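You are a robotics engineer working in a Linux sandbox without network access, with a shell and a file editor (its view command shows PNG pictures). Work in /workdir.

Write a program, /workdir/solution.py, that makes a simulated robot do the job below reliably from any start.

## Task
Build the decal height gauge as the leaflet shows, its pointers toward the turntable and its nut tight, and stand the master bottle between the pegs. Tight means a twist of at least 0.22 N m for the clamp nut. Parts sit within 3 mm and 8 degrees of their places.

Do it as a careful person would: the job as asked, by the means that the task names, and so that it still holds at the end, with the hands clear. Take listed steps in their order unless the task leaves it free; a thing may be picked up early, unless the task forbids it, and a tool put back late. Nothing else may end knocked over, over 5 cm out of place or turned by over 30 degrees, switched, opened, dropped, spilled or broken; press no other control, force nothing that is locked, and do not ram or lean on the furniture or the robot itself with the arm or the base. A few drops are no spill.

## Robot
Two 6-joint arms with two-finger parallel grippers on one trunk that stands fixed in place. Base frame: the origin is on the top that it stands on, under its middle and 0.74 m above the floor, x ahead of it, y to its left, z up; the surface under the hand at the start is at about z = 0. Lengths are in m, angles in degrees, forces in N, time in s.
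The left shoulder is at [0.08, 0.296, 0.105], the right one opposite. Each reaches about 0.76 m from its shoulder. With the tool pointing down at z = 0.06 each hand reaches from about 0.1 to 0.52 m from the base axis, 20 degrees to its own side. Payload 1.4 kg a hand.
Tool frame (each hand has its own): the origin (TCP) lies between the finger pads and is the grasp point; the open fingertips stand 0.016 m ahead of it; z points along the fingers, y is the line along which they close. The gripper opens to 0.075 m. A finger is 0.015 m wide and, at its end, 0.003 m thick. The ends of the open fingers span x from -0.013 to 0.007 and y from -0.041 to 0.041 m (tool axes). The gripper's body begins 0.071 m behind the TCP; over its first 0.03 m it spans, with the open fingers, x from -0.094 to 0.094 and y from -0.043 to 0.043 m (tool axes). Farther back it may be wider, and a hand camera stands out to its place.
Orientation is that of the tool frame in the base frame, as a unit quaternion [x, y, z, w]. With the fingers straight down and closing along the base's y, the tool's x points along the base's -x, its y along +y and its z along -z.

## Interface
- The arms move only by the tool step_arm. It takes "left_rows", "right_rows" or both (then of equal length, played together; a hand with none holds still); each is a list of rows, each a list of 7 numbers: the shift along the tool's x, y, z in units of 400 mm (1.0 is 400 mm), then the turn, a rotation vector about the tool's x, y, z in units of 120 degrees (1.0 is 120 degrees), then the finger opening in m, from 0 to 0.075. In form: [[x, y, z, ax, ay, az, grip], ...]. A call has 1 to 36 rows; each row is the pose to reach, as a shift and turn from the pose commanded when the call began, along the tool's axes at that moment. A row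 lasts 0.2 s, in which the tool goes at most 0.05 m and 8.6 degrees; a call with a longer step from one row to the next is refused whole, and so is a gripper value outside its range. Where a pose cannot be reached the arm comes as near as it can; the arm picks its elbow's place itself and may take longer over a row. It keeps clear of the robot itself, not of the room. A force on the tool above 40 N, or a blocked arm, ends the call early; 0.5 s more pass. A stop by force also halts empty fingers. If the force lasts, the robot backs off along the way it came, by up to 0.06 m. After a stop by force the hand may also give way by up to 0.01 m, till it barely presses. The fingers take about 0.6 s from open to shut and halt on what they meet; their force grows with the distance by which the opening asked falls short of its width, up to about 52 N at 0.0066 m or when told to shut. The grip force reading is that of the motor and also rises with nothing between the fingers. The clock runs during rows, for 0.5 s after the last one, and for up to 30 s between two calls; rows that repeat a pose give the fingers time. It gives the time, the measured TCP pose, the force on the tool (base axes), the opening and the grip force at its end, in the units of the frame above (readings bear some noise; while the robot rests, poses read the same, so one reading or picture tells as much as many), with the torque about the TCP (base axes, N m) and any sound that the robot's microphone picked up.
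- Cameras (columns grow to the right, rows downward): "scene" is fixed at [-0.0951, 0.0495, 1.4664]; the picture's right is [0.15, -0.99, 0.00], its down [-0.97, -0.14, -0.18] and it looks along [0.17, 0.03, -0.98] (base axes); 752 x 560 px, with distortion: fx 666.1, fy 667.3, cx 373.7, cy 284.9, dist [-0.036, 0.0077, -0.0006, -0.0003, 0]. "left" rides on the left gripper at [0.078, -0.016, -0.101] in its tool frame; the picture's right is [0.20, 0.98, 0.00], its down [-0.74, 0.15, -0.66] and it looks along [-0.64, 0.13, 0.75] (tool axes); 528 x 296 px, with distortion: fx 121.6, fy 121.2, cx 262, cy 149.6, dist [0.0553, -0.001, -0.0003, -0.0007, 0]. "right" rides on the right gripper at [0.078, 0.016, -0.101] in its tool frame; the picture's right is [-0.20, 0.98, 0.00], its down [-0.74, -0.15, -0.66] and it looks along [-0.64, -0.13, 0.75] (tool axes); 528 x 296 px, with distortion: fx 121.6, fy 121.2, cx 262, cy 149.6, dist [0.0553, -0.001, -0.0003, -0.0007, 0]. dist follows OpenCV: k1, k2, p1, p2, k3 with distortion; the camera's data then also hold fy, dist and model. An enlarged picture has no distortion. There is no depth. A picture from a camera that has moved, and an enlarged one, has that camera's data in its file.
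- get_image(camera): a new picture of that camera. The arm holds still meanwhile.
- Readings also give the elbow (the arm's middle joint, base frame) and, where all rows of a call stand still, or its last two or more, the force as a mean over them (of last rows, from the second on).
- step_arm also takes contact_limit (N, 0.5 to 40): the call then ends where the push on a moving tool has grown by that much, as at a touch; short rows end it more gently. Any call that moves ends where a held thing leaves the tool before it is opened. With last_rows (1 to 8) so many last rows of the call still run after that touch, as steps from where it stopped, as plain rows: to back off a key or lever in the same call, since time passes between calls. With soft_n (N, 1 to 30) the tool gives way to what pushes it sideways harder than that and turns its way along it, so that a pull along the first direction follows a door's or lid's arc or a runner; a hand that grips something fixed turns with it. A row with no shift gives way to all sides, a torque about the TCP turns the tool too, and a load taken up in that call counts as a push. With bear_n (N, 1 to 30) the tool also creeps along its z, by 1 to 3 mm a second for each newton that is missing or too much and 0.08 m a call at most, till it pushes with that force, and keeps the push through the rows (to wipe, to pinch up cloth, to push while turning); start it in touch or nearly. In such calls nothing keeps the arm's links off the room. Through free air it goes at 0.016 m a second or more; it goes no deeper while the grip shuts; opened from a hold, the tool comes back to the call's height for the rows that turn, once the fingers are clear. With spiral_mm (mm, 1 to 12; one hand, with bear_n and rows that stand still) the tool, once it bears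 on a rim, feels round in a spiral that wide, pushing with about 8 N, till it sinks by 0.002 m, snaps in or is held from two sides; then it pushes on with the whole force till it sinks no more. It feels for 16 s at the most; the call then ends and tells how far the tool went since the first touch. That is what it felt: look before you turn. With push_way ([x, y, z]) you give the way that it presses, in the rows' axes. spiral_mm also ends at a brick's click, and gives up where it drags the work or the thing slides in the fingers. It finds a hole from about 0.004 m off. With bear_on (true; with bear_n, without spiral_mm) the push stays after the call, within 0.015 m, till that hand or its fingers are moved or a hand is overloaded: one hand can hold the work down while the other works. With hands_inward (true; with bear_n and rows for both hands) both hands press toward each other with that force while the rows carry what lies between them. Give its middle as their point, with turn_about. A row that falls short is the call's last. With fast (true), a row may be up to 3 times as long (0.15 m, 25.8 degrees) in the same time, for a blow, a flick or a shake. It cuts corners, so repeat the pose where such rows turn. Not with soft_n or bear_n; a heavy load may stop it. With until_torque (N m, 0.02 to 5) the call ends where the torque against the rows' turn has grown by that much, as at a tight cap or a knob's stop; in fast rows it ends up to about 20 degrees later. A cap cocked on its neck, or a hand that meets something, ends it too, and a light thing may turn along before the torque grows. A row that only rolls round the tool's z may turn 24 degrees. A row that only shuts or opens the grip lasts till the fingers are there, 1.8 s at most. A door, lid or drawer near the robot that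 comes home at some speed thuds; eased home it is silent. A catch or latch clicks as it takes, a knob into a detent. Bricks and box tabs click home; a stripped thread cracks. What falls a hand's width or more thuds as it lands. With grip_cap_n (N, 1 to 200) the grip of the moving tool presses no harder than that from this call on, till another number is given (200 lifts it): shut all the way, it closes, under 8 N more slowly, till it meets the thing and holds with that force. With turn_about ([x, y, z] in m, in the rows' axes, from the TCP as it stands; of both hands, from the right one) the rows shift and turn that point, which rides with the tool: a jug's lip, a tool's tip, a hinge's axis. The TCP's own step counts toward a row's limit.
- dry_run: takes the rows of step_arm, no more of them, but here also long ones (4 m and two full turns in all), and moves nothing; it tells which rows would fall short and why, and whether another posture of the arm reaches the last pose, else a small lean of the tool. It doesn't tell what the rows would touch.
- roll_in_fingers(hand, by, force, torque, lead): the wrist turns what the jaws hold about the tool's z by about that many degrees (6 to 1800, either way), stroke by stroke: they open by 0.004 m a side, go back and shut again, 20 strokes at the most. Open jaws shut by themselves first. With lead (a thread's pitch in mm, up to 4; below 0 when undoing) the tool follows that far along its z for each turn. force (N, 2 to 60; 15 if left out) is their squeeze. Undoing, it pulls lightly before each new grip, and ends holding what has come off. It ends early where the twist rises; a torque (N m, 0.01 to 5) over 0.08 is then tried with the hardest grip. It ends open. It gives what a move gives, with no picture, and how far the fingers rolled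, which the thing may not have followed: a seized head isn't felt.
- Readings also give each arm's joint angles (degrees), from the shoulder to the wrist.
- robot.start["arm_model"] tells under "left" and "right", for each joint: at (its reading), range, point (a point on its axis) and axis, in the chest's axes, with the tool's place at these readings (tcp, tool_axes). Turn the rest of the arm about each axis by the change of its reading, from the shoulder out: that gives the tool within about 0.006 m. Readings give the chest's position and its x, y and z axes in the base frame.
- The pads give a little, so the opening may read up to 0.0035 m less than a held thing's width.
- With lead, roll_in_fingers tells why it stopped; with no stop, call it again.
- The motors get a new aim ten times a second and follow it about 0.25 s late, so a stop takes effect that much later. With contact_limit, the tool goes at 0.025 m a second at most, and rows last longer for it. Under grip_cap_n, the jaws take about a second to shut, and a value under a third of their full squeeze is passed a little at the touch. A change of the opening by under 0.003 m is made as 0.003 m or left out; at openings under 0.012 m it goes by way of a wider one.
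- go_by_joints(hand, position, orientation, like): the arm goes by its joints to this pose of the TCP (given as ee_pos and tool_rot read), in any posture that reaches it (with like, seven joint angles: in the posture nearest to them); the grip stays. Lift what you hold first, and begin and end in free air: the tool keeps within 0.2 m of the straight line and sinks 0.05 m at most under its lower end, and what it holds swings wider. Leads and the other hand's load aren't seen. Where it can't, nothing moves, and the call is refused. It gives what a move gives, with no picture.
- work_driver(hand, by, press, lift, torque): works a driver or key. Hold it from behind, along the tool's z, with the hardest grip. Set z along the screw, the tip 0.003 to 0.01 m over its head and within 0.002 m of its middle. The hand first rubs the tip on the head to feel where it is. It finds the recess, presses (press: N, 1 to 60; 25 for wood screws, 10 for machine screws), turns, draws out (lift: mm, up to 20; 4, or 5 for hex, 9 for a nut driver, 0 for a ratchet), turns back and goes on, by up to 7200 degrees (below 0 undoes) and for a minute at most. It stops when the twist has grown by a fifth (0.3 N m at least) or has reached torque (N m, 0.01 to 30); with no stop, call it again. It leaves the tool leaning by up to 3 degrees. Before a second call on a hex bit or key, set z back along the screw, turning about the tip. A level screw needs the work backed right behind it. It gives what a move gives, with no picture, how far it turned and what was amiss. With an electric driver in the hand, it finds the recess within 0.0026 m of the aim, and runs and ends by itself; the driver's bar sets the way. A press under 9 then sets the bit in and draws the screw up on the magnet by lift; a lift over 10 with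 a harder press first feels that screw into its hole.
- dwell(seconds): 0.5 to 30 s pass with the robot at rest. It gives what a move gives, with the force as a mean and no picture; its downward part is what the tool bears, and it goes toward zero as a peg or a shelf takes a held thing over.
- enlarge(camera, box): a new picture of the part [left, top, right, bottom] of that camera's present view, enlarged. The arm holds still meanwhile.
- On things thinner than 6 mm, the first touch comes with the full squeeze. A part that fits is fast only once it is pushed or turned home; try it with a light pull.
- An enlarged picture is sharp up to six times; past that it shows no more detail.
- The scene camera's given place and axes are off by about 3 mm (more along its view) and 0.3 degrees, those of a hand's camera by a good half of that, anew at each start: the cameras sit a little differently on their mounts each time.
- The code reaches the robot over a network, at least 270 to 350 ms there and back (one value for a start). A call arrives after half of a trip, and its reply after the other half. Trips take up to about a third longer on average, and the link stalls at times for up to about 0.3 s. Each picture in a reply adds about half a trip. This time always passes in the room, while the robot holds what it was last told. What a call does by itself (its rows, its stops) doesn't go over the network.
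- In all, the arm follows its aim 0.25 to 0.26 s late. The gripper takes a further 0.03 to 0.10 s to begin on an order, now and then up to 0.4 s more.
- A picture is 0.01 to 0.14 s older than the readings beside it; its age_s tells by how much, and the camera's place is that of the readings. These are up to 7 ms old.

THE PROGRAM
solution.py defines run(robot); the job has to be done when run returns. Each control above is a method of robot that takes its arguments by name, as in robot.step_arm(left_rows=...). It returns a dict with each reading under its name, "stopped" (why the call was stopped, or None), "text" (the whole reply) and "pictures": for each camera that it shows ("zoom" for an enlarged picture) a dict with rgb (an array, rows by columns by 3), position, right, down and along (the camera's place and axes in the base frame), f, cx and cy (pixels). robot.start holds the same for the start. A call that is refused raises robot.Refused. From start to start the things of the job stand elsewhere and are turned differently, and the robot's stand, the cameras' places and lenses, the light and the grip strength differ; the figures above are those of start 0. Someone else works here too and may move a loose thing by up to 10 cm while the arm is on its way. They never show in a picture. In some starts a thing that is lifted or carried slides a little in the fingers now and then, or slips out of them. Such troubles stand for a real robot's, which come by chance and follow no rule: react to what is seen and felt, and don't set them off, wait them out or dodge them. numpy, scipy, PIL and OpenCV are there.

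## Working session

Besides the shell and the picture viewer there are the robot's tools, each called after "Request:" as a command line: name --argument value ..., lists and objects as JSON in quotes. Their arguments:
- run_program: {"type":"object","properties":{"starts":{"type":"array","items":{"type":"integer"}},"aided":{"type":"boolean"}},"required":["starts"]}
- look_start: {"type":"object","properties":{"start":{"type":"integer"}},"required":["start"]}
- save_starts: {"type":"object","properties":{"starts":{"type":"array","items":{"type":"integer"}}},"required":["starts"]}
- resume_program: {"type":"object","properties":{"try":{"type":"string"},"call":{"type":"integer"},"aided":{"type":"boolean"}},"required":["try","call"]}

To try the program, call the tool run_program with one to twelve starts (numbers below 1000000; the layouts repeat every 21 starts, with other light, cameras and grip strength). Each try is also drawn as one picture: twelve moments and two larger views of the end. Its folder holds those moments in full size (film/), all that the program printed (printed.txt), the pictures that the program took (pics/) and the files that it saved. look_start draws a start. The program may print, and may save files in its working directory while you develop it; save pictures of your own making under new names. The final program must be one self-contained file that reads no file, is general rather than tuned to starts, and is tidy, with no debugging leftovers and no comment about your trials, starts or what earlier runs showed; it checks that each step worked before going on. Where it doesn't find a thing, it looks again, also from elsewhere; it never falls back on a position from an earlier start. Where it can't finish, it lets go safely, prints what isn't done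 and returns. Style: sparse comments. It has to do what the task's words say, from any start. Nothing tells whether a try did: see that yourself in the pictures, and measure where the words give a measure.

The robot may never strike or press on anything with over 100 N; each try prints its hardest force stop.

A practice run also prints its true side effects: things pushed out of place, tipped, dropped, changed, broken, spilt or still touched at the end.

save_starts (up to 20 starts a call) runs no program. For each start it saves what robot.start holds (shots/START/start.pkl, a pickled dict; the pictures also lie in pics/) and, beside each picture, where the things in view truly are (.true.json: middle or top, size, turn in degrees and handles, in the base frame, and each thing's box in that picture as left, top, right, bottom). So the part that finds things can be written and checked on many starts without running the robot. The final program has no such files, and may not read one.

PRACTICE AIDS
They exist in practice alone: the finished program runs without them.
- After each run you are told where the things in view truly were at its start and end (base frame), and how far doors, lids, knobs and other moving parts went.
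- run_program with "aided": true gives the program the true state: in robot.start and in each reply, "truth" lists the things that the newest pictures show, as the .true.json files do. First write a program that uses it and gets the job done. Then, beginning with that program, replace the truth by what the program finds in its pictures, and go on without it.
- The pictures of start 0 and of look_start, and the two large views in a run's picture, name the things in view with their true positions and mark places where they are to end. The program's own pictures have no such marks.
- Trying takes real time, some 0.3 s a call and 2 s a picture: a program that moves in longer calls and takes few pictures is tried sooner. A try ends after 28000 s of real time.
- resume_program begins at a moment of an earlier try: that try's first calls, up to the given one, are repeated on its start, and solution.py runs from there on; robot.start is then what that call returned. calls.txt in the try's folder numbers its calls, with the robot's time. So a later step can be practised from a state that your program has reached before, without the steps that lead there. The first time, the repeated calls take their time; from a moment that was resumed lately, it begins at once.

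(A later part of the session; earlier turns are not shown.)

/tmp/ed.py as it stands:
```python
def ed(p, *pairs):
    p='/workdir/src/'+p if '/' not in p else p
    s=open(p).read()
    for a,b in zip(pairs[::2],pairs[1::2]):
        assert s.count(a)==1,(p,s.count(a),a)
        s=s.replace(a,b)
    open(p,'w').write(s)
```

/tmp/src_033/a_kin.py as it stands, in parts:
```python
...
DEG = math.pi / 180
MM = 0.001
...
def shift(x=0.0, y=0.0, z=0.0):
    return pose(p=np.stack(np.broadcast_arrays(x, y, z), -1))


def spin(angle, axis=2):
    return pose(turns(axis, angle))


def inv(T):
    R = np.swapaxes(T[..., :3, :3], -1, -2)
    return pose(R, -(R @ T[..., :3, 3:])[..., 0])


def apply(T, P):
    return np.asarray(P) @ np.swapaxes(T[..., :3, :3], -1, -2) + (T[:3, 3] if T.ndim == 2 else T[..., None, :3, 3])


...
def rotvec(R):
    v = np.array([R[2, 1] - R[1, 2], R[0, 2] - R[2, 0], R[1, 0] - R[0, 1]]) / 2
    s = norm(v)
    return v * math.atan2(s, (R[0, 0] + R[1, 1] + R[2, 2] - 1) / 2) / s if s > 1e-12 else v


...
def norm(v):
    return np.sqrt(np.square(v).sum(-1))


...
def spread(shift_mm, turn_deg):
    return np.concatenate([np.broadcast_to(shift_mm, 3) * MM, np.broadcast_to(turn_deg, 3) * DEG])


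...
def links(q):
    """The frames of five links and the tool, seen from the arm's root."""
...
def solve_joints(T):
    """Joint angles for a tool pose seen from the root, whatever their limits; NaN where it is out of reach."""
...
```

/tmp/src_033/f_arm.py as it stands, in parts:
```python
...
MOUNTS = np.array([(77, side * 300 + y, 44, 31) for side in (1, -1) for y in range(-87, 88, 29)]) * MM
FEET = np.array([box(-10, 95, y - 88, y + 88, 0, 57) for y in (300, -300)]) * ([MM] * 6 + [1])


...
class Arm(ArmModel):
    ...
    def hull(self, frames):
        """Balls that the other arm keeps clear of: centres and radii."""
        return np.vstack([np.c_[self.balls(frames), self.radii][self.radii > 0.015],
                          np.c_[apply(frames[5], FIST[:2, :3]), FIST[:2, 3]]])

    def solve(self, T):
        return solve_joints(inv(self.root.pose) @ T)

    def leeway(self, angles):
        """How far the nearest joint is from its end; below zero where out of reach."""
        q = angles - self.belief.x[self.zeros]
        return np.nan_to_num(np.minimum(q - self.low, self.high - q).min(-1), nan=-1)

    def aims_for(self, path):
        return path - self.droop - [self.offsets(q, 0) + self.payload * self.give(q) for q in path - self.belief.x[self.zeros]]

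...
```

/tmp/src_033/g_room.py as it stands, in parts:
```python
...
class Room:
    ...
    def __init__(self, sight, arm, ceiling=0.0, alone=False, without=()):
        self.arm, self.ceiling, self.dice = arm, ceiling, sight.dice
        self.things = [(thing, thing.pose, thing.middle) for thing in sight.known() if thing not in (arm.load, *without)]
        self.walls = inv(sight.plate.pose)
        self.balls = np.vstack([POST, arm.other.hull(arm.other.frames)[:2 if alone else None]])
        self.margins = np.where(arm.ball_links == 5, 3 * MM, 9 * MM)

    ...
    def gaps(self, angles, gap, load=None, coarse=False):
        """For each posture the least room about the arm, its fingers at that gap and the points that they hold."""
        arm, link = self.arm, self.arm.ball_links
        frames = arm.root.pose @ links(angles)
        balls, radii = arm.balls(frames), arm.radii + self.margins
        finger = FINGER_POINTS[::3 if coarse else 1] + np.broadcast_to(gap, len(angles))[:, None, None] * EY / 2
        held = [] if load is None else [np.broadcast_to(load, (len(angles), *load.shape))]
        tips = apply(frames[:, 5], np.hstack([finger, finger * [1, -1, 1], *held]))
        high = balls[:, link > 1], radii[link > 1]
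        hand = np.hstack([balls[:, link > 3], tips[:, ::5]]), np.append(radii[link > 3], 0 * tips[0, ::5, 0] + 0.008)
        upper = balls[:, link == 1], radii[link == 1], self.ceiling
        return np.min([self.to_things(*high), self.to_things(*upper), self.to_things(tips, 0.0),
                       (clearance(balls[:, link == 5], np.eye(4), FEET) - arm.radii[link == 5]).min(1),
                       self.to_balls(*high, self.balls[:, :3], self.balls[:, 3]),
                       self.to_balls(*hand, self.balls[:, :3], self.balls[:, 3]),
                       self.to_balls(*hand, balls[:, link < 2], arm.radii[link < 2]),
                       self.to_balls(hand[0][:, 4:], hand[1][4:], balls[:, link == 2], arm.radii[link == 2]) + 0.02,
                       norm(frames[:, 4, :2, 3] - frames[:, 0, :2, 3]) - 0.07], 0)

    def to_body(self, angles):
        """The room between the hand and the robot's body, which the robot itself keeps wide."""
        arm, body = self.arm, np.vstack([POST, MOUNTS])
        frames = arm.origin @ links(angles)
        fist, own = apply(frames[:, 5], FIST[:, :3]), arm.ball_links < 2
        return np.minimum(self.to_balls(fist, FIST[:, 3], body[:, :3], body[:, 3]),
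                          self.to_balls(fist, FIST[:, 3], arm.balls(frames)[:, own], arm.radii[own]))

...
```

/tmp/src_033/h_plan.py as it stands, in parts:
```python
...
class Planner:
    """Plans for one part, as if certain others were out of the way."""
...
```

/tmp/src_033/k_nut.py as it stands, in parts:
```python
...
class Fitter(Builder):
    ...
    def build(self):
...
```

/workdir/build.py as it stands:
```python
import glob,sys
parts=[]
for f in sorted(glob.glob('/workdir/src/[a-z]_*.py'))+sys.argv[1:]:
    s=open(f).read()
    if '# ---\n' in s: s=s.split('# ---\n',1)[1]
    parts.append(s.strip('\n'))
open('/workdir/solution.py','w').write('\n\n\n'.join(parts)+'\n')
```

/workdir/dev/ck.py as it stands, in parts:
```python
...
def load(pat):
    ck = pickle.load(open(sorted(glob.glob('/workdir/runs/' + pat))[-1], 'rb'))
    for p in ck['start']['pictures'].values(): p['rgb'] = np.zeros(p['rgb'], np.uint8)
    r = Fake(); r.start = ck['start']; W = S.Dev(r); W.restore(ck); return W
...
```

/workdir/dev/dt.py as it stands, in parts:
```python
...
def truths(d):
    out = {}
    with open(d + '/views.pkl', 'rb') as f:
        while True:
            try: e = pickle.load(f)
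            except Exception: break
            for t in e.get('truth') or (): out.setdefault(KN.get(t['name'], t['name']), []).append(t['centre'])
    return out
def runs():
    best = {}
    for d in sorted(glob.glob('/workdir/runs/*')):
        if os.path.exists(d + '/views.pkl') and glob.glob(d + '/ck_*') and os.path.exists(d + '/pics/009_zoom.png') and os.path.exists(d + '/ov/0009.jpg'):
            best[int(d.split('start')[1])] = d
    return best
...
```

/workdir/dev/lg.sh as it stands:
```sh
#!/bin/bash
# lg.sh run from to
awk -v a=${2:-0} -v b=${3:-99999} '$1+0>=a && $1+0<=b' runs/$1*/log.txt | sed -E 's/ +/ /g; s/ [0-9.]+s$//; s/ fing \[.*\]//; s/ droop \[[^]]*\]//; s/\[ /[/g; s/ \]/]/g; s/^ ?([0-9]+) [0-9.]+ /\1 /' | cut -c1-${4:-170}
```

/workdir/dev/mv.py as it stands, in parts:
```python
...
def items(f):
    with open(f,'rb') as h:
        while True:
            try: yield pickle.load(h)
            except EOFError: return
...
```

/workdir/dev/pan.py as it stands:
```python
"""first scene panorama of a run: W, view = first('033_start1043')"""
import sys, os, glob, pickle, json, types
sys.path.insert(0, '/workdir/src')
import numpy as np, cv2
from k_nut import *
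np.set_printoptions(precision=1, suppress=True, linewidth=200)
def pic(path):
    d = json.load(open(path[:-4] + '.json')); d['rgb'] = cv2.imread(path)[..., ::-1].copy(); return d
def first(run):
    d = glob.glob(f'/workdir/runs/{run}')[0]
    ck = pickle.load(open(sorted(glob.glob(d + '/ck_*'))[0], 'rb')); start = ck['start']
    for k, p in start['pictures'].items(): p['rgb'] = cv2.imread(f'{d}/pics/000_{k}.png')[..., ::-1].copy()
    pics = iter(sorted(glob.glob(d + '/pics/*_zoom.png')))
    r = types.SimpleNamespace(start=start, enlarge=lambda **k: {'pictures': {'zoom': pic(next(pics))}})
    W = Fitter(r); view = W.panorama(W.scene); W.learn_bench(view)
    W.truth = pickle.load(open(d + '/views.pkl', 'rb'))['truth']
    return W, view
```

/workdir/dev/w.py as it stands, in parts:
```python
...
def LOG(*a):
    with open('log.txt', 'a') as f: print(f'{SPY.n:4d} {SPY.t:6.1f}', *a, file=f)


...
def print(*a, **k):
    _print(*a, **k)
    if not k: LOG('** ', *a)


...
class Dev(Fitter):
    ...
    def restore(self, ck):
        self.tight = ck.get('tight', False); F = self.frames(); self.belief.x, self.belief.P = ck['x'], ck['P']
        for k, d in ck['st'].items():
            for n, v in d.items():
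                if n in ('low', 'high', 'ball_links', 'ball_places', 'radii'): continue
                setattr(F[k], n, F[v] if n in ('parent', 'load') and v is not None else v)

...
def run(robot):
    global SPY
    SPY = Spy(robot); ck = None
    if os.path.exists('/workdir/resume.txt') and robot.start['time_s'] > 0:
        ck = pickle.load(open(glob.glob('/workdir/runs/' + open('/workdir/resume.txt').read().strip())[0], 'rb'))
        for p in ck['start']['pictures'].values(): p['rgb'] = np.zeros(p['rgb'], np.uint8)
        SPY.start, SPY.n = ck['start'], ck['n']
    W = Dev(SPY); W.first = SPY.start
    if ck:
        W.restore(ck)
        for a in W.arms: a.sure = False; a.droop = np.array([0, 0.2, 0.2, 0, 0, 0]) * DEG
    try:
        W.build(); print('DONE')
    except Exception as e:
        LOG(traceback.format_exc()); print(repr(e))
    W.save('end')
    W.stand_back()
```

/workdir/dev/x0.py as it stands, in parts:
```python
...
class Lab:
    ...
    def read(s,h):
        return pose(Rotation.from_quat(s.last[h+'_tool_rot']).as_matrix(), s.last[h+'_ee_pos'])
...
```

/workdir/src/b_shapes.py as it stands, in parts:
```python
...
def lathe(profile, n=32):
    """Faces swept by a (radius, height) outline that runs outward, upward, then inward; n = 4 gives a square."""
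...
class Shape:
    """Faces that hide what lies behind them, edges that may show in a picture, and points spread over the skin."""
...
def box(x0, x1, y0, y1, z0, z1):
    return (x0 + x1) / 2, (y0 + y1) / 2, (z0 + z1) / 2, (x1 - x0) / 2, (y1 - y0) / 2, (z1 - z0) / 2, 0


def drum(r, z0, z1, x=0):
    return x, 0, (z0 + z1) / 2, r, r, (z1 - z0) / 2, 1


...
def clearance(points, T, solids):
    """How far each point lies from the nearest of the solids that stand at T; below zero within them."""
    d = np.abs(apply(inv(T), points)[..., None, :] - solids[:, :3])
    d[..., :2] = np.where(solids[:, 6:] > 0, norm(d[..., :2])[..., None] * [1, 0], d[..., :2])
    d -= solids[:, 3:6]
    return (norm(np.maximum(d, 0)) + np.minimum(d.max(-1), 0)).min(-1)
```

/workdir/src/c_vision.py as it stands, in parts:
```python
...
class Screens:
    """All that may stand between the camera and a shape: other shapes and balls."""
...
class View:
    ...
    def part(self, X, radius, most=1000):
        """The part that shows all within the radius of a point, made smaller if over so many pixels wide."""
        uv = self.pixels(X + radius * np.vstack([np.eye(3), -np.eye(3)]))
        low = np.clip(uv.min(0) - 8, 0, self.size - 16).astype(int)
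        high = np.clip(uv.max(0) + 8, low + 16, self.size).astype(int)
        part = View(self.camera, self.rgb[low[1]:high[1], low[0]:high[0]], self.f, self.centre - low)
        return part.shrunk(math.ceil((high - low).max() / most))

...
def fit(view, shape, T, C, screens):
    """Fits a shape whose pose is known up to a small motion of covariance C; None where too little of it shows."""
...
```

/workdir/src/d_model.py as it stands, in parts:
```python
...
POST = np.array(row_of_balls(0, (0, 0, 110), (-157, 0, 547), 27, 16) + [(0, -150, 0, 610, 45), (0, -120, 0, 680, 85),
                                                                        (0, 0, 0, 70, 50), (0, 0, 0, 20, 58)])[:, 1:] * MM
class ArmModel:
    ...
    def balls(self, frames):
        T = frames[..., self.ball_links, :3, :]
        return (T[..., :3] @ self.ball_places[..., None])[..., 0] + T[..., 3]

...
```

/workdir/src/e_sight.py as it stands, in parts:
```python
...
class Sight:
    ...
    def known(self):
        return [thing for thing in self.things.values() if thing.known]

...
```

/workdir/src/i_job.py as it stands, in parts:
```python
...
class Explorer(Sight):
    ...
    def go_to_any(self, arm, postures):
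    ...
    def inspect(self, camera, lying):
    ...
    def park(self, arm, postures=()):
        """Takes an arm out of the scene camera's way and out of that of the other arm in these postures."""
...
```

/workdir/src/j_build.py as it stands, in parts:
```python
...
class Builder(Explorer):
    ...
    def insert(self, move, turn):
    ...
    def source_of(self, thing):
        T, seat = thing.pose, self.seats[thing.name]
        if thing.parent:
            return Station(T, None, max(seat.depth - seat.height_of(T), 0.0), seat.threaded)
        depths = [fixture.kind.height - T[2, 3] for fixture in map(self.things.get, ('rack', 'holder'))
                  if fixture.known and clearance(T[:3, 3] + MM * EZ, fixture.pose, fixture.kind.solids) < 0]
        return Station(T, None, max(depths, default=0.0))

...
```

```bash
cd /workdir; python - <<'E'
import sys; sys.path.insert(0,'/tmp')
from ed import ed
ed('f_arm.py', """FEET = np.array([box(-10, 95, y - 88, y + 88, 0, 57) for y in (300, -300)]) * ([MM] * 6 + [1])
""", """FEET = np.array([box(-10, 95, y - 88, y + 88, 0, 57) for y in (300, -300)] + [drum(56, 0, 46), drum(44, 0, 104)]) * ([MM] * 6 + [1])
""")
ed('g_room.py', """np.vstack([POST, arm.other.hull(""", """np.vstack([POST[:-2], arm.other.hull(""",
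"""                       (clearance(balls[:, link == 5], np.eye(4), FEET) - arm.radii[link == 5]).min(1),
""", """                       (clearance(balls[:, link == 5], np.eye(4), FEET[:2]) - arm.radii[link == 5]).min(1),
                       (clearance(hand[0], np.eye(4), FEET[2:]) - hand[1]).min(1) + 0.003,
""",
"""        frames = arm.origin @ links(angles)
        fist,""", """        frames = arm.origin @ links(angles - arm.belief.x[arm.zeros])
        fist,""")
s=open('dev/w.py').read()
s=s.replace("                setattr(F[k], n,","                setattr(F[k], n,").replace("""        W.build(); print('DONE')""","""        probe(W)""")
s+='''

def probe(W):
    t = W.things['bush']; P = Planner(W, t, W.source_of(t)); out = []
    for arm, room in zip(W.arms, P.rooms):
        cands = []
        for (hold, tilt), base in P.tools.items():
            Ts = t.pose @ spin(np.arange(48) * 7.5 * DEG) @ base
            q = arm.solve(shift(z=np.array([0.04, 0])[None]) @ Ts[:, None]); ok = (arm.leeway(q).min(1) > 2.5 * DEG) & (np.abs(q[:, :, 4]) < 75 * DEG).all(1)
            for i in np.flatnonzero(ok):
                g = room.gaps(q[i], 0.03).min()
                if g > -4 * MM: cands.append((round(tilt / DEG), i, g, q[i]))
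        LOG(arm.hand, len(cands))
        W.park(arm.other, [c[3][1] for c in cands[::5]])
        for tilt, i, g, q in cands:
            corners = W.room(arm).path(arm.angles, q[0], 0.03)
            if corners is None: LOG(tilt, i, 'no path'); continue
            path = np.vstack([np.linspace(a, b, 28 // (len(corners) - 1) + 1)[1:] for a, b in zip(corners, corners[1:])] + [np.linspace(q[0], q[1], 4)[1:]])
            aims = arm.aims_for(path)
            rows = [[*(T[:3, 3] / 0.4).tolist(), *(rotvec(T[:3, :3]) / (120 * DEG)).tolist(), 0.03] for T in inv(links(arm.aim)[5]) @ links(aims)[:, 5]]
            try: txt = W.robot.r.dry_run(**{arm.hand + '_rows': rows})['text']
            except Exception as e: txt = repr(e)
            LOG(tilt, i, f'gap {g * 1000:.1f} body {room.to_body(q).min() * 1000:.0f}', q[1] / DEG, len(rows), txt.replace('\\n', ' | ')[:330])
            out.append((arm.hand, tilt, i, aims[-1], txt))
    pickle.dump(out, open('probe.pkl', 'wb'))
'''
open('dev/w2.py','w').write(s)
E
python build.py dev/w2.py; echo '033_start123/ck_0066*' > resume.txt
```

```text
(no output)
```

Request:
resume_program --try "033_start123" --call 66 --aided true

```text
start 123: the program ran to its end; ended at 211 s after 121 calls; force stops 0; side effects: none; picture: runs/034_start123/film.png
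truly, at the start (base frame, m): bronze bush middle [0.034, -0.076, 0.011], turned 30.0 degrees; thrust bearing middle [0.208, 0.092, 0.006], turned 36.0 degrees; centring peg middle [-0.016, 0.2, 0.017], turned -45.0 degrees; centring peg middle [0.016, 0.168, 0.017], turned -45.0 degrees; centring peg middle [0.048, 0.136, 0.017], turned -45.0 degrees; centring peg middle [0.08, 0.104, 0.017], turned -45.0 degrees; square column middle [0.429, -0.116, 0.103], turned 111.0 degrees; yellow spacer middle [0.225, -0.338, 0.008], turned -159.0 degrees; yellow pointer middle [0.349, -0.304, 0.006], turned -116.0 degrees; green spacer middle [0.55, -0.246, 0.014], turned -19.0 degrees; green pointer middle [0.506, -0.345, 0.006], turned 158.0 degrees; orange spacer middle [0.363, -0.481, 0.023], turned -118.0 degrees; orange pointer middle [0.315, -0.229, 0.006], turned -142.0 degrees; purple spacer middle [0.182, -0.312, 0.01], turned -65.0 degrees; purple pointer middle [0.408, -0.334, 0.006], turned 43.0 degrees; thick washer middle [0.135, -0.433, 0.005], turned 85.0 degrees
truly, at the end (base frame, m): bronze bush middle [0.034, -0.076, 0.011], turned 30.0 degrees; thrust bearing middle [0.208, 0.092, 0.006], turned 36.0 degrees; centring peg middle [-0.016, 0.2, 0.017], turned -45.0 degrees; centring peg middle [0.016, 0.168, 0.017], turned -45.0 degrees; centring peg middle [0.048, 0.136, 0.017], turned -45.0 degrees; centring peg middle [0.08, 0.104, 0.017], turned -45.0 degrees; square column middle [0.429, -0.116, 0.103], turned 111.0 degrees; yellow spacer middle [0.225, -0.338, 0.008], turned -159.0 degrees; yellow pointer middle [0.349, -0.304, 0.006], turned -116.0 degrees; green spacer middle [0.55, -0.246, 0.014], turned -19.0 degrees; green pointer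 middle [0.506, -0.345, 0.006], turned 158.0 degrees; orange spacer middle [0.363, -0.481, 0.023], turned -118.0 degrees; orange pointer middle [0.315, -0.229, 0.006], turned -142.0 degrees; purple spacer middle [0.182, -0.312, 0.01], turned -65.0 degrees; purple pointer middle [0.408, -0.334, 0.006], turned 43.0 degrees; master bottle middle [0.301, -0.023, 0.104], turned 11.0 degrees
```

```bash
cd /workdir; dev/lg.sh 034_start123 0 999 400 | sed -E 's/time_s: [0-9.]+ \|//' | cut -c1-260 | head -70
```

```text
66 left 24
66 -32 3 gap -2.2 body -29 [-73.7 22.1 23.5 40.2 -32.5 -97.4] 31 left hand would fall short: row 28, 29, 30, 31 (row 28: the arm would meet the robot's body; short by 0.006 m and 0.0 degrees; no clear posture reaches the last pose from here)
66 -24 0 gap -1.3 body -26 [-77. 31.5 4.7 59.1 -24. -75.8] 31 left hand would fall short: row 28, 29, 30, 31 (row 28: the arm would meet the robot's body; short by 0.003 m and 0.0 degrees; no clear posture reaches the last pose from here)
66 -24 1 gap -0.6 body -27 [-76.7 27.9 10.4 54. -24.5 -83.6] 31 left hand would fall short: row 28, 29, 30, 31 (row 28: the arm would meet the robot's body; short by 0.004 m and 0.0 degrees; no clear posture reaches the last pose from here)
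66 -24 2 gap -0.9 body -28 [-76.6 24.3 15.9 48.8 -24.6 -91.8] 30 left hand would fall short: row 27, 28, 29, 30 (row 27: the arm would meet the robot's body; short by 0.005 m and 0.0 degrees; no clear posture reaches the last pose from here)
66 -24 45 gap -0.5 body -24 [-79.4 42.3 -12.8 73.9 -20.6 -54.3] 30 left hand would fall short: row 28, 29, 30 (row 28: the arm would meet the robot's body; short by 0.009 m and 0.0 degrees; another posture of the arm reaches the last pose)
66 -24 46 gap -1.2 body -25 [-78.4 38.7 -6.9 69.1 -22. -61.2] 31 left hand would fall short: row 29, 30, 31 (row 29: the arm would meet the robot's body; short by 0.011 m and 0.0 degrees; no clear posture reaches the last pose from here)
66 -24 47 gap -1.5 body -26 [-77.6 35.2 -1. 64.2 -23.1 -68.3] 31 left hand would fall short: row 29, 30, 31 (row 29: the arm would meet the robot's body; short by 0.014 m and 0.0 degrees; no clear posture reaches the last pose from here)
66 -12 0 gap -1.2 body -28 [-81.7 27.6 5.9 57.9 -12.5 -81.5] 31 left hand would fall short: row 29, 30, 31 (row 29: the arm would meet the robot's body; short by 0.015 m and 0.0 degrees; no clear posture reaches the last pose from here)
66 -12 1 gap -2.8 body -29 [-81.6 25.2 9.6 55. -12.6 -89.1] 31 left hand would fall short: row 28, 29, 30, 31 (row 28: the arm would meet the robot's body; short by 0.006 m and 1.0 degrees; no clear posture reaches the last pose from here)
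66 -12 42 gap -1.1 body -30 [-85.8 41.2 -16. 73.5 -8.4 -40.1] 31 every row is in reach
66 -12 43 gap 2.5 body -27 [-84.8 39.3 -12.7 71.2 -9.4 -46.6] 31 every row is in reach
66 -12 44 gap 0.9 body -27 [-83.9 37.1 -9.2 68.8 -10.3 -53.2] 31 every row is in reach
66 -12 45 gap -0.3 body -28 [-83.2 34.9 -5.5 66.2 -11.1 -60.1] 31 every row is in reach
66 -12 46 gap -1.1 body -28 [-82.5 32.5 -1.7 63.4 -11.7 -67.] 31 left hand would fall short: row 29, 30, 31 (row 29: the arm would meet the robot's body; short by 0.012 m and 0.0 degrees; no clear posture reaches the last pose from here)
66 -12 47 gap -1.4 body -28 [-82. 30.1 2.1 60.7 -12.2 -74.2] 31 left hand would fall short: row 29, 30, 31 (row 29: the arm would meet the robot's body; short by 0.014 m and 0.0 degrees; no clear posture reaches the last pose from here)
66 0 32 gap -0.6 body -32 [-96.1 33.7 -6.8 62.6 -0.5 23.9] 31 left hand would fall short: row 29, 30, 31 (row 29: the arm would meet the robot's body; short by 0.013 m and 0.0 degrees; no clear posture reaches the last pose from here)
66 0 33 gap 2.0 body -33 [-95.4 34.1 -7.5 62.9 -0.5 17.1] 31 left hand would fall short: row 29, 30, 31 (row 29: the arm would meet the robot's body; short by 0.014 m and 0.0 degrees; no clear posture reaches the last pose from here)
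66 0 34 gap -3.2 body -33 [-94.6 34.4 -8. 63. -0.5 10.3] 31 left hand would fall short: row 29, 30, 31 (row 29: the arm would meet the robot's body; short by 0.013 m and 0.0 degrees; no clear posture reaches the last pose from here)
66 0 43 gap 2.3 body -37 [-88.5 30.9 -2.2 60.9 -0.6 -51.] 31 every row is in reach
66 0 44 gap 1.5 body -32 [-88. 29.9 -0.7 60.4 -0.6 -58.] 31 every row is in reach
66 0 45 gap 0.2 body -31 [-87.7 28.9 0.9 59.8 -0.6 -65.2] 31 every row is in reach
66 0 46 gap -2.9 body -31 [-87.4 27.8 2.6 59.2 -0.6 -72.4] 31 left hand would fall short: row 29, 30, 31 (row 29: the arm would meet the robot's body; short by 0.013 m and 0.0 degrees; no clear posture reaches the last pose from here)
66 45 24 gap -4.0 body -33 [-79.3 31.3 2.6 66.3 -44.7 105.1] 31 left hand would fall short: row 28, 29, 30, 31 (row 28: the arm would meet the robot's body; short by 0.005 m and 0.0 degrees; no clear posture reaches the last pose from here)
66 47 24 gap -3.2 body -31 [-78.6 32.2 2.1 67.5 -46.4 106.7] 31 left hand would fall short: row 28, 29, 30, 31 (row 28: the arm would meet the robot's body; short by 0.006 m and 1.0 degrees; no clear posture reaches the last pose from here)
66 right 97
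66 -43 25 gap -3.7 body -50 [132.1 25.7 29.2 63.5 -33.9 -46.] 31 right hand would fall short: row 11, 27, 28, 29, 30, 31 (row 11: joint 4 at its end (1 is at the shoulder); short by 0.077 m and 290.0 degrees; no clear posture reaches the last pose from here)
66 -43 26 gap -2.3 body -48 [134.2 21.9 34.5 58.6 -36.3 -51.9] 31 right hand would fall short: row 6, 10, 11, 12, 13, 14, 15, 16, 17, 18, 19, 20, 21, 22, 23, 24, 25, 26, 27, 28, 29, 30, 31 (row 6: joint 4 at its end (1 is at the shoulder); short by 0.106 m and
66 -43 27 gap -2.3 body -45 [136.1 17.8 40. 53.3 -38.4 -58.4] 31 right hand would fall short: row 6, 11, 12, 13, 16, 17, 18, 19, 20, 21, 22, 23, 24, 25, 26, 27, 28, 29, 30, 31 (row 6: joint 4 at its end (1 is at the shoulder); short by 0.105 m and 285.0 degree
66 -43 28 gap -2.3 body -43 [137.8 13.2 45.7 47.6 -40.3 -65.5] 31 right hand would fall short: row 6, 16, 17, 18, 19, 20, 21, 22, 23, 24, 25, 26, 27, 28, 29, 30, 31 (row 6: joint 4 at its end (1 is at the shoulder); short by 0.103 m and 283.0 degrees; no clear
66 -43 29 gap -2.3 body -41 [139.1 8.2 51.6 41.5 -41.8 -73.5] 31 right hand would fall short: row 6, 17, 18, 19, 20, 21, 22, 23, 24, 25, 26, 27, 28, 29, 30, 31 (row 6: joint 4 at its end (1 is at the shoulder); short by 0.102 m and 283.0 degrees; no clear post
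66 -43 30 gap -2.3 body -39 [139.9 2.6 57.6 35. -42.7 -82.4] 31 right hand would fall short: row 6, 22, 23, 24, 25, 26, 27, 28, 29, 30, 31 (row 6: joint 4 at its end (1 is at the shoulder); short by 0.102 m and 278.0 degrees; no clear posture reaches the last 
66 -43 31 gap -2.3 body -37 [140.1 -3.7 63.7 28.5 -43. -92.4] 30 right hand would fall short: row 7, 14, 15, 16, 17, 18, 19, 20, 21, 22, 23, 24, 25, 26, 27, 28, 29, 30 (row 7: joint 4 at its end (1 is at the shoulder); short by 0.08 m and 274.0 degrees; no cle
66 -43 32 gap -2.3 body -36 [139.4 -10.8 69.7 22. -42.2 -103.5] 30 right hand would fall short: row 6, 7, 8, 9, 10, 11, 12, 13, 14, 15, 16, 17, 18, 19, 20, 21, 22, 23, 24, 25, 26, 27, 28, 29, 30 (row 6: joint 4 at its end (1 is at the shoulder); short by 0.052
66 -43 33 gap -2.3 body -34 [137.6 -18.9 75.5 16.3 -40.1 -115.6] 31 right hand would fall short: row 9, 10, 11, 12, 13, 14, 15, 16, 17, 18, 19, 20, 21, 22, 23, 24, 25, 26, 27, 28, 29, 30, 31 (row 9: joint 4, 6 at its end (1 is at the shoulder); short by 0.031 
66 -32 3 gap -2.2 body -57 [75.3 19.8 29.1 61.6 25.1 48.9] 30 right hand would fall short: row 17, 18, 19, 20, 21, 22, 23, 24, 25, 26, 27, 28, 29, 30 (row 17: the arm would meet the robot's body; short by 0.015 m and 4.0 degrees; no clear posture reaches the l
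66 -32 26 gap -1.1 body -50 [130.1 13.3 37.4 54.6 -28.5 -60.4] 30 right hand would fall short: row 7, 26, 27, 28, 29, 30 (row 7: joint 4 at its end (1 is at the shoulder); short by 0.084 m and 238.0 degrees; no clear posture reaches the last pose from here)
66 -32 27 gap -0.7 body -48 [131.6 9.4 42. 50.6 -29.9 -67.1] 31 right hand would fall short: row 6, 17, 18, 19, 20, 21, 22, 23, 24, 25, 26, 27, 28, 29, 30, 31 (row 6: joint 4 at its end (1 is at the shoulder); short by 0.103 m and 277.0 degrees; no clear postu
66 -32 28 gap -0.1 body -46 [132.7 5.1 46.8 46.4 -31. -74.4] 31 right hand would fall short: row 6, 15, 16, 17, 18, 19, 20, 21, 22, 23, 24, 25, 26, 27, 28, 29, 30, 31 (row 6: joint 4 at its end (1 is at the shoulder); short by 0.102 m and 276.0 degrees; no cle
66 -32 29 gap 1.0 body -45 [133.4 0.5 51.5 42.2 -31.8 -82.3] 31 right hand would fall short: row 6, 18, 19, 20, 21, 22, 23, 24, 25, 26, 27, 28, 29, 30, 31 (row 6: joint 4 at its end (1 is at the shoulder); short by 0.101 m and 273.0 degrees; no clear posture r
66 -32 30 gap 0.7 body -43 [133.7 -4.6 56.3 37.9 -32. -90.8] 30 right hand would fall short: row 7, 15, 16, 17, 18, 19, 20, 21, 22, 23, 24, 25, 26, 27, 28, 29, 30 (row 7: joint 4 at its end (1 is at the shoulder); short by 0.069 m and 249.0 degrees; no clear p
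66 -32 31 gap 0.2 body -42 [133.3 -10.1 61. 33.9 -31.6 -100.1] 30 right hand would fall short: row 6, 15, 16, 17, 18, 19, 20, 21, 22, 23, 24, 25, 26, 27, 28, 29, 30 (row 6: joint 4 at its end (1 is at the shoulder); short by 0.067 m and 229.0 degrees; no clear
66 -32 32 gap 0.2 body -40 [132. -16.1 65.5 30.2 -30.4 -110.2] 30 right hand would fall short: row 8, 16, 17, 18, 19, 20, 21, 22, 23, 24, 25, 26, 27, 28, 29, 30 (row 8: joint 4 at its end (1 is at the shoulder); short by 0.047 m and 212.0 degrees; no clear pos
66 -24 0 gap -1.3 body -53 [74.6 4. 43.3 49.3 23.1 73.9] 30 right hand would fall short: row 17, 18, 19, 20, 21, 22, 23, 24, 25, 26, 27, 28, 29, 30 (row 17: the arm would meet the robot's body; short by 0.008 m and 0.0 degrees; no clear posture reaches the las
66 -24 1 gap -0.6 body -55 [75.6 7.5 39.4 52.3 22.2 66.9] 30 right hand would fall short: row 19, 20, 21, 22, 23, 24, 25, 26, 27, 28, 29, 30 (row 19: the arm would meet the robot's body; short by 0.007 m and 0.0 degrees; no clear posture reaches the last pose 
66 -24 2 gap -0.9 body -57 [76.9 10.8 35.6 55.2 21.1 60.4] 30 right hand would fall short: row 18, 19, 20, 21, 22, 23, 24, 25, 26, 27, 28, 29, 30 (row 18: the arm would meet the robot's body; short by 0.013 m and 3.0 degrees; no clear posture reaches the last 
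66 -24 27 gap -0.8 body -50 [127.4 4.4 42.9 49.6 -23.1 -73.1] 31 right hand would fall short: row 10, 27, 28, 29, 30, 31 (row 10: joint 4 at its end (1 is at the shoulder); short by 0.08 m and 273.0 degrees; no clear posture reaches the last pose from here)
66 -24 28 gap -0.2 body -49 [128.1 0.6 46.8 46.6 -23.7 -80.4] 30 right hand would fall short: row 8, 25, 26, 27, 28, 29, 30 (row 8: joint 4 at its end (1 is at the shoulder); short by 0.095 m and 270.0 degrees; no clear posture reaches the last pose from here)
66 -24 29 gap 0.7 body -47 [128.4 -3.5 50.7 43.6 -24. -88.3] 31 right hand would fall short: row 11, 21, 22, 23, 24, 25, 26, 27, 28, 29, 30, 31 (row 11: joint 4 at its end (1 is at the shoulder); short by 0.038 m and 246.0 degrees; no clear posture reaches the
66 -24 30 gap 0.8 body -46 [128.3 -7.8 54.5 40.7 -23.9 -96.6] 30 right hand would fall short: row 7, 14, 15, 16, 17, 18, 19, 20, 21, 22, 23, 24, 25, 26, 27, 28, 29, 30 (row 7: joint 4 at its end (1 is at the shoulder); short by 0.069 m and 244.0 degrees; no cl
66 -24 31 gap 0.5 body -45 [127.5 -12.4 58.2 38. -23.2 -105.6] 30 right hand would fall short: row 6, 15, 16, 17, 18, 19, 20, 21, 22, 23, 24, 25, 26, 27, 28, 29, 30 (row 6: joint 4 at its end (1 is at the shoulder); short by 0.067 m and 226.0 degrees; no clear
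66 -24 32 gap 0.5 body -44 [126.1 -17.2 61.6 35.7 -21.9 -115.3] 30 right hand would fall short: row 6, 7, 8, 9, 10, 11, 12, 13, 14, 15, 16, 17, 18, 19, 20, 21, 22, 23, 24, 25, 26, 27, 28, 29, 30 (row 6: joint 4 at its end (1 is at the shoulder); short by 0.055
66 -24 44 gap 0.7 body -46 [74.6 -13. 58.5 37.8 23. 106.6] 31 right hand would fall short: row 29, 30, 31 (row 29: the arm would meet the robot's body; short by 0.007 m and 0.0 degrees; no clear posture reaches the last pose from here)
66 -24 45 gap -0.5 body -48 [73.8 -8.3 54.9 40.4 23.7 97.6] 31 right hand would fall short: row 27, 29, 30, 31 (row 27: the arm would meet the robot's body; short by 0.005 m and 0.0 degrees; no clear posture reaches the last pose from here)
66 -24 46 gap -1.2 body -49 [73.6 -4. 51.1 43.3 23.9 89.2] 31 right hand would fall short: row 22, 23, 24, 25, 26, 27, 28, 29, 30, 31 (row 22: the arm would meet the robot's body; short by 0.006 m and 0.0 degrees; no clear posture reaches the last pose from he
66 -24 47 gap -1.5 body -51 [73.9 0.1 47.2 46.3 23.7 81.3] 30 right hand would fall short: row 17, 18, 19, 20, 21, 22, 23, 24, 25, 26, 27, 28, 29, 30 (row 17: the arm would meet the robot's body; short by 0.004 m and 0.0 degrees; no clear posture reaches the l
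66 -12 0 gap -1.2 body -57 [82.2 -1.3 43.4 49.5 11.8 82.6] 31 right hand would fall short: row 22, 23, 24, 25, 26, 27, 28, 29, 30, 31 (row 22: the arm would meet the robot's body; short by 0.006 m and 2.0 degrees; no clear posture reaches the last pose from he
66 -12 1 gap -2.8 body -58 [82.6 1.3 40.8 50.9 11.5 75.4] 30 right hand would fall short: row 15, 16, 17, 18, 19, 20, 21, 22, 23, 24, 25, 26, 27, 28, 29, 30 (row 15: the arm would meet the robot's body; short by 0.008 m and 0.0 degrees; no clear posture reache
66 -12 30 gap -2.7 body -51 [119.4 -9.3 50.5 45.7 -11.6 -105.3] 31 right hand would fall short: row 10, 11, 12, 13, 14, 15, 16, 17, 18, 19, 20, 21, 22, 23, 24, 25, 26, 27, 28, 29, 30, 31 (row 10: joint 6 at its end (1 is at the shoulder); short by 0.025 m and 
66 -12 31 gap 1.0 body -50 [118.4 -12.1 52.8 44.6 -11. -113.9] 31 right hand would fall short: row 10, 11, 12, 13, 14, 15, 16, 17, 18, 19, 20, 21, 22, 23, 24, 25, 26, 27, 28, 29, 30, 31 (row 10: joint 4 at its end (1 is at the shoulder); short by 0.033 m and 2
66 -12 47 gap -1.4 body -56 [82. -4. 45.9 48.1 11.9 90.1] 31 right hand would fall short: row 27, 28, 29, 30, 31 (row 27: the arm would meet the robot's body; short by 0.015 m and 2.0 degrees; no clear posture reaches the last pose from here)
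66 0 46 gap -2.9 body -60 [91.3 -5.9 44.5 51.5 -0.1 106.9] 31 right hand would fall short: row 25, 26, 27, 28, 29, 30, 31 (row 25: the arm would meet the robot's body; short by 0.008 m and 3.0 degrees; no clear posture reaches the last pose from here)
66 28 12 gap -3.1 body -63 [103.7 -20.4 57.4 25.8 -6.7 12.7] 30 right hand would fall short: row 24, 25, 26, 27, 28, 29, 30 (row 24: the arm would meet the robot's body; short by 0.02 m and 4.0 degrees; no clear posture reaches the last pose from here)
66 28 13 gap -0.7 body -63 [102. -20.8 57.7 25.3 -2.5 4.5] 31 right hand would fall short: row 25, 26, 27, 28, 29, 30, 31 (row 25: the arm would meet the robot's body; short by 0.013 m and 2.0 degrees; no clear posture reaches the last pose from here)
66 28 14 gap 1.4 body -63 [100.3 -20.8 57.8 25.2 1.9 -3.7] 31 right hand would fall short: row 18, 19, 20, 21, 22, 23, 24, 25, 26, 27, 28, 29, 30, 31 (row 18: the arm would meet the robot's body; short by 0.009 m and 2.0 degrees; no clear posture reaches the l
66 28 15 gap 1.2 body -63 [98.5 -20.4 57.4 25.7 6.2 -11.8] 30 right hand would fall short: row 18, 19, 20, 21, 22, 23, 24, 25, 26, 27, 28, 29, 30 (row 18: the arm would meet the robot's body; short by 0.07 m and 273.0 degrees; no clear posture reaches the last
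66 28 16 gap 0.2 body -63 [96.9 -19.7 56.8 26.8 10.3 -20.1] 31 right hand would fall short: row 16, 29, 30, 31 (row 16: joint 4, 6 at its end (1 is at the shoulder); short by 0.013 m and 244.0 degrees; no clear posture reaches the last pose from here)
66 28 17 gap -1.8 body -63 [95.4 -18.5 55.8 28.4 14.1 -28.4] 31 right hand would fall short: row 14, 29, 30, 31 (row 14: the arm would meet the robot's body; short by 0.044 m and 266.0 degrees; no clear posture reaches the last pose from here)
66 35 8 gap -1.2 body -57 [114.1 -18.3 57.1 29.3 -27.9 49.2] 31 right hand would fall short: row 24, 25, 26, 27, 28, 29, 30, 31 (row 24: the arm would meet the robot's body; short by 0.006 m and 1.0 degrees; no clear posture reaches the last pose from here)
66 35 9 gap 0.3 body -56 [112.4 -21.2 59.4 25.8 -24.2 39.8] 31 right hand would fall short: row 26, 27, 28, 29, 30, 31 (row 26: the arm would meet the robot's body; short by 0.022 m and 5.0 degrees; no clear posture reaches the last pose from here)
```

```bash
cd /workdir; rm resume.txt; grep -a "every row" runs/034_start123/log.txt | tail -n +8 | cut -c1-110 | head -20; sed -n 1,58p src/b_shapes.py | grep -n "def \|\"\"\"" ; cd dev; cat > /tmp/a.py <<'E'
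from dt import *
R = runs(); data = []
for s in (0, 5, 1043, 1040, 1049, 8, 1058, 1044, 13, 1047):
    d = R[s]; W, v = first(os.path.basename(d)); W.panorama = lambda c: v; W.inspect(W.scene, 0)
    data.append((s, W.scene.pose, v.part(apply(inv(W.scene.pose), np.array([0, 0, 0.03])), 0.11), truths(d), {t.name: t.middle for t in W.known()}))
for e in data: e[2].camera = None
pickle.dump(data, open('/tmp/foot.pkl', 'wb'))
ims = [cv2.resize(e[2].rgb[..., ::-1], (390, 390), interpolation=cv2.INTER_CUBIC) for e in data]
cv2.imwrite('/tmp/v.png', np.vstack([np.hstack(ims[:5]), np.hstack(ims[5:])]))
E
OMP_NUM_THREADS=1 PYTHONPATH=.:$PYTHONPATH python /tmp/a.py
```

```text
5:def lathe(profile, n=32):
6:    """Faces swept by a (radius, height) outline that runs outward, upward, then inward; n = 4 gives a square."""
17:def tube(outer, inner, z0, z1, cut_out, cut_in, n=32):
24:def loft(rings):
30:def prism(outline, z0, z1):
34:def block(x0, x1, y0, y1, z0, z1):
38:def moved(faces, T):
43:    """Faces that hide what lies behind them, edges that may show in a picture, and points spread over the skin."""
45:    def __init__(self, *bodies, marks=()):
```

View /tmp/v.png

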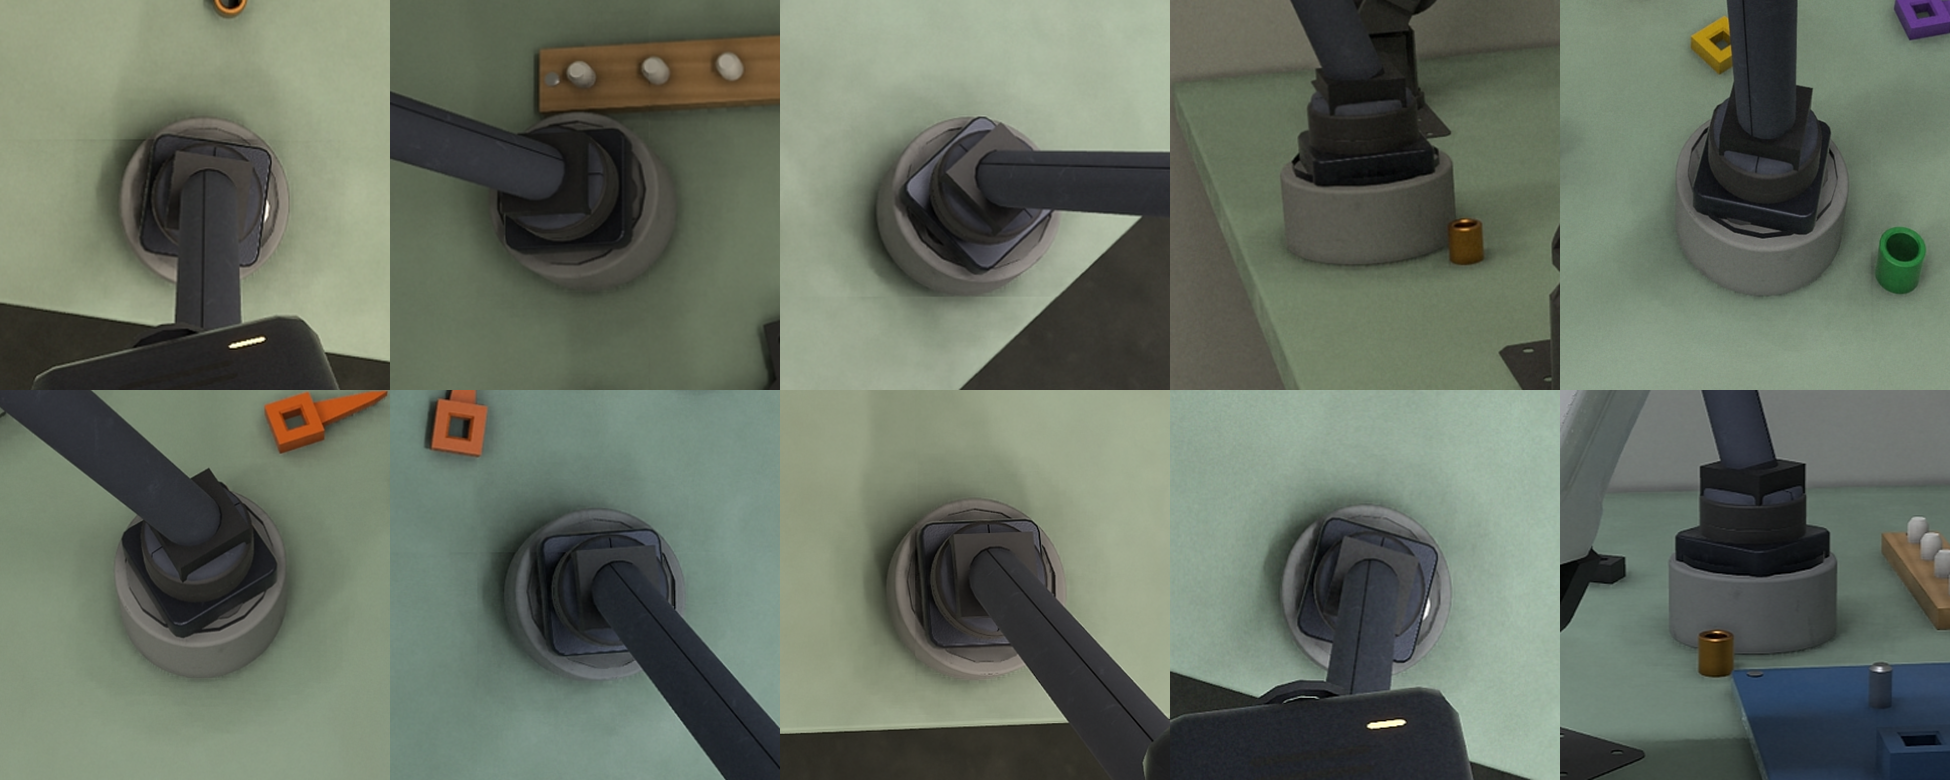

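```bash
cd /workdir/dev; cat > /tmp/a.py <<'E'
from dt import *
data = pickle.load(open('/tmp/foot.pkl', 'rb'))
def shape(r, h, c): return Shape(lathe([(0, 0), (r, 0), (r, h - c), (r - 0.3 * c, h - 0.3 * c), (r - c, h), (0, h)], 48))
def one(sh, eye, v):
    sc = Screens([], apply(inv(eye), POST[:-1, :3]), POST[:-1, 3])
    return fit(v, sh, inv(eye), np.diag(np.square(spread((6, 6, 0.1), 0.01))), sc)
for r in (48, 49, 50, 51, 52, 53):
    print(r, [f'{h}:{np.mean([getattr(one(shape(r, h, 3), e[1], e[2]), "score", 0) for e in data]):.2f}' for h in (41, 43, 45, 47, 49, 51)])
for s, eye, v, tr, mid in data:
    f = one(shape(50, 45, 3), eye, v)
    E = np.array([[*m[:2], *(m - tr[n][0])[:2]] for n, m in mid.items() if n in tr and n != 'peg' and 'pointer' not in n])
    E = E[np.argsort(norm(E[:, :2]))[:3]]
    print(s, f and (f.motion[:2] * 1000, round(f.score, 2), round(f.share, 2)), E.mean(0) * 1000)
E
OMP_NUM_THREADS=1 PYTHONPATH=.:$PYTHONPATH python /tmp/a.py
```

```text
48 ['41:0.34', '43:0.35', '45:0.36', '47:0.35', '49:0.34', '51:0.34']
49 ['41:0.39', '43:0.40', '45:0.41', '47:0.37', '49:0.36', '51:0.37']
50 ['41:0.42', '43:0.43', '45:0.45', '47:0.40', '49:0.42', '51:0.40']
51 ['41:0.39', '43:0.40', '45:0.36', '47:0.33', '49:0.33', '51:0.31']
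52 ['41:0.33', '43:0.38', '45:0.39', '47:0.37', '49:0.33', '51:0.35']
53 ['41:0.32', '43:0.34', '45:0.37', '47:0.36', '49:0.36', '51:0.34']
0 None [ 96.4 -12.9  -2.3  -5.2]
5 (array([-14.9,   7.2]), 0.4, 0.38) [ 143.8 -144.7   -3.6   -2.4]
1043 (array([-2.1, -8.2]), 0.59, 0.26) [167.8  33.1  -1.2   6.1]
1040 (array([2.8, 8.9]), 0.69, 0.59) [ 162.7 -234.6    4.7    9.7]
1049 (array([ 3.5, -2.2]), 0.54, 0.64) [62.1 58.9  5.1 -2.1]
8 (array([3.7, 2.6]), 0.31, 0.53) [313.6  92.3   9.6   4.6]
1058 (array([-4.7, -2.1]), 0.4, 0.37) [299.2  82.8  -4.8  -4.8]
1044 (array([ 1.9, -6.7]), 0.81, 0.17) [245.4 -52.1  -1.3  -1.1]
13 None [233.2  93.   -2.5  -0.7]
1047 (array([-4.9,  3.2]), 0.75, 0.76) [ 142.7 -240.    -4.3    2. ]
```

```bash
cd /workdir; python - <<'E'
s=open('dev/w2.py').read()
s=s[:s.index('def probe(W):')]+'''def probe(W):
    out = []; dice = np.random.default_rng(1)
    for arm in W.arms:
        W.go_to_any(arm.other, [np.array([sw * arm.other.side, -10, -10, 60, 0, 0]) * DEG for sw in (60, 40, 20)])
        room = W.room(arm)
        for sw in (0, -35, -60, 40):
            W.go_to_any(arm, [np.array([sw * arm.side, a, b, 60, 0, 0]) * DEG for a, b in ((-5, 0), (-15, -10), (-20, -20))])
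            n = 0
            while n < 110:
                q = dice.uniform(np.array([-130, -50, -50, -20, -60, -116]) * DEG, np.array([130, 80, 80, 86, 60, 116]) * DEG, (400, 6))
                T = arm.origin @ links(q)[:, 5]
                keep = (T[:, 2, 3] > 0.005) & (T[:, 2, 3] < (0.08 if n % 3 else 0.35)) & (T[:, 2, 2] < 0.1) & (T[:, 0, 3] > -0.12)
                q = q[keep]
                if not len(q): continue
                b = room.to_body(q + arm.belief.x[arm.zeros]); q = q[(b < -0.02) & (b > -0.075)]
                if not len(q): continue
                q = q[0]; high = solve_joints(shift(z=0.07) @ links(q)[5])
                if not np.isfinite(high).all() or (high < arm.low + DEG).any() or (high > arm.high - DEG).any(): high = (arm.aim + 4 * q) / 5
                aims = np.vstack([np.linspace(arm.aim, high, 25)[1:], np.linspace(high, q, 13)[1:]])
                rows = [[*(T[:3, 3] / 0.4).tolist(), *(rotvec(T[:3, :3]) / (120 * DEG)).tolist(), 0.03] for T in inv(links(arm.aim)[5]) @ links(aims)[:, 5]]
                try: txt = W.robot.r.dry_run(**{arm.hand + '_rows': rows})['text']
                except Exception as e: txt = repr(e)
                out.append((arm.hand, aims, txt, arm.other.q.copy())); n += 1
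    pickle.dump(out, open('probe.pkl', 'wb'))
'''
open('dev/w2.py','w').write(s)
E
python build.py dev/w2.py; echo '033_start1043/ck_0066*' > resume.txt
```

```text
(no output)
```

Request:
resume_program --try "033_start1043" --call 66

```text
start 1043: the program ran to its end; ended at 443 s after 894 calls; force stops 0; side effects: none; picture: runs/035_start1043/film.png
truly, at the start (base frame, m): bronze bush middle [0.227, 0.466, 0.011], turned -110.0 degrees; thrust bearing middle [0.502, 0.628, 0.006], turned 105.0 degrees; turntable cross middle [0.201, 0.621, 0.007], turned -113.0 degrees; centring peg middle [0.38, 0.603, 0.017], turned -90.0 degrees; centring peg middle [0.38, 0.558, 0.017], turned -90.0 degrees; centring peg middle [0.38, 0.513, 0.017], turned -90.0 degrees; centring peg middle [0.438, 0.366, 0.014], turned -133.0 degrees; square column middle [0.211, 0.124, 0.103], turned -132.0 degrees; yellow spacer middle [0.089, 0.104, 0.008], turned -30.0 degrees; yellow pointer middle [0.342, -0.012, 0.006], turned -161.0 degrees; green spacer middle [0.243, 0.407, 0.014], turned -31.0 degrees; green pointer middle [0.416, -0.144, 0.006], turned 151.0 degrees; orange spacer middle [0.207, -0.147, 0.023], turned 94.0 degrees; orange pointer middle [0.299, 0.069, 0.006], turned -173.0 degrees; purple spacer middle [0.13, 0.217, 0.01], turned 155.0 degrees; purple pointer middle [0.213, -0.012, 0.006], turned -8.0 degrees
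truly, at the end (base frame, m): bronze bush middle [0.227, 0.466, 0.011], turned -110.0 degrees; thrust bearing middle [0.502, 0.628, 0.006], turned 105.0 degrees; turntable cross middle [0.201, 0.621, 0.007], turned -113.0 degrees; centring peg middle [0.38, 0.603, 0.017], turned -90.0 degrees; centring peg middle [0.38, 0.558, 0.017], turned -90.0 degrees; centring peg middle [0.38, 0.513, 0.017], turned -90.0 degrees; centring peg middle [0.438, 0.366, 0.014], turned -133.0 degrees; square column middle [0.211, 0.124, 0.103], turned -132.0 degrees; yellow spacer middle [0.089, 0.104, 0.008], turned -30.0 degrees; yellow pointer middle [0.342, -0.012, 0.006], turned -161.0 degrees; green spacer middle [0.243, 0.407, 0.014], turned -31.0 degrees; green pointer middle [0.416, -0.144, 0.006], turned 151.0 degrees; orange spacer middle [0.207, -0.147, 0.023], turned 94.0 degrees; orange pointer middle [0.299, 0.069, 0.006], turned -173.0 degrees; purple spacer middle [0.13, 0.217, 0.01], turned 155.0 degrees; purple pointer middle [0.213, -0.012, 0.006], turned -8.0 degrees
```

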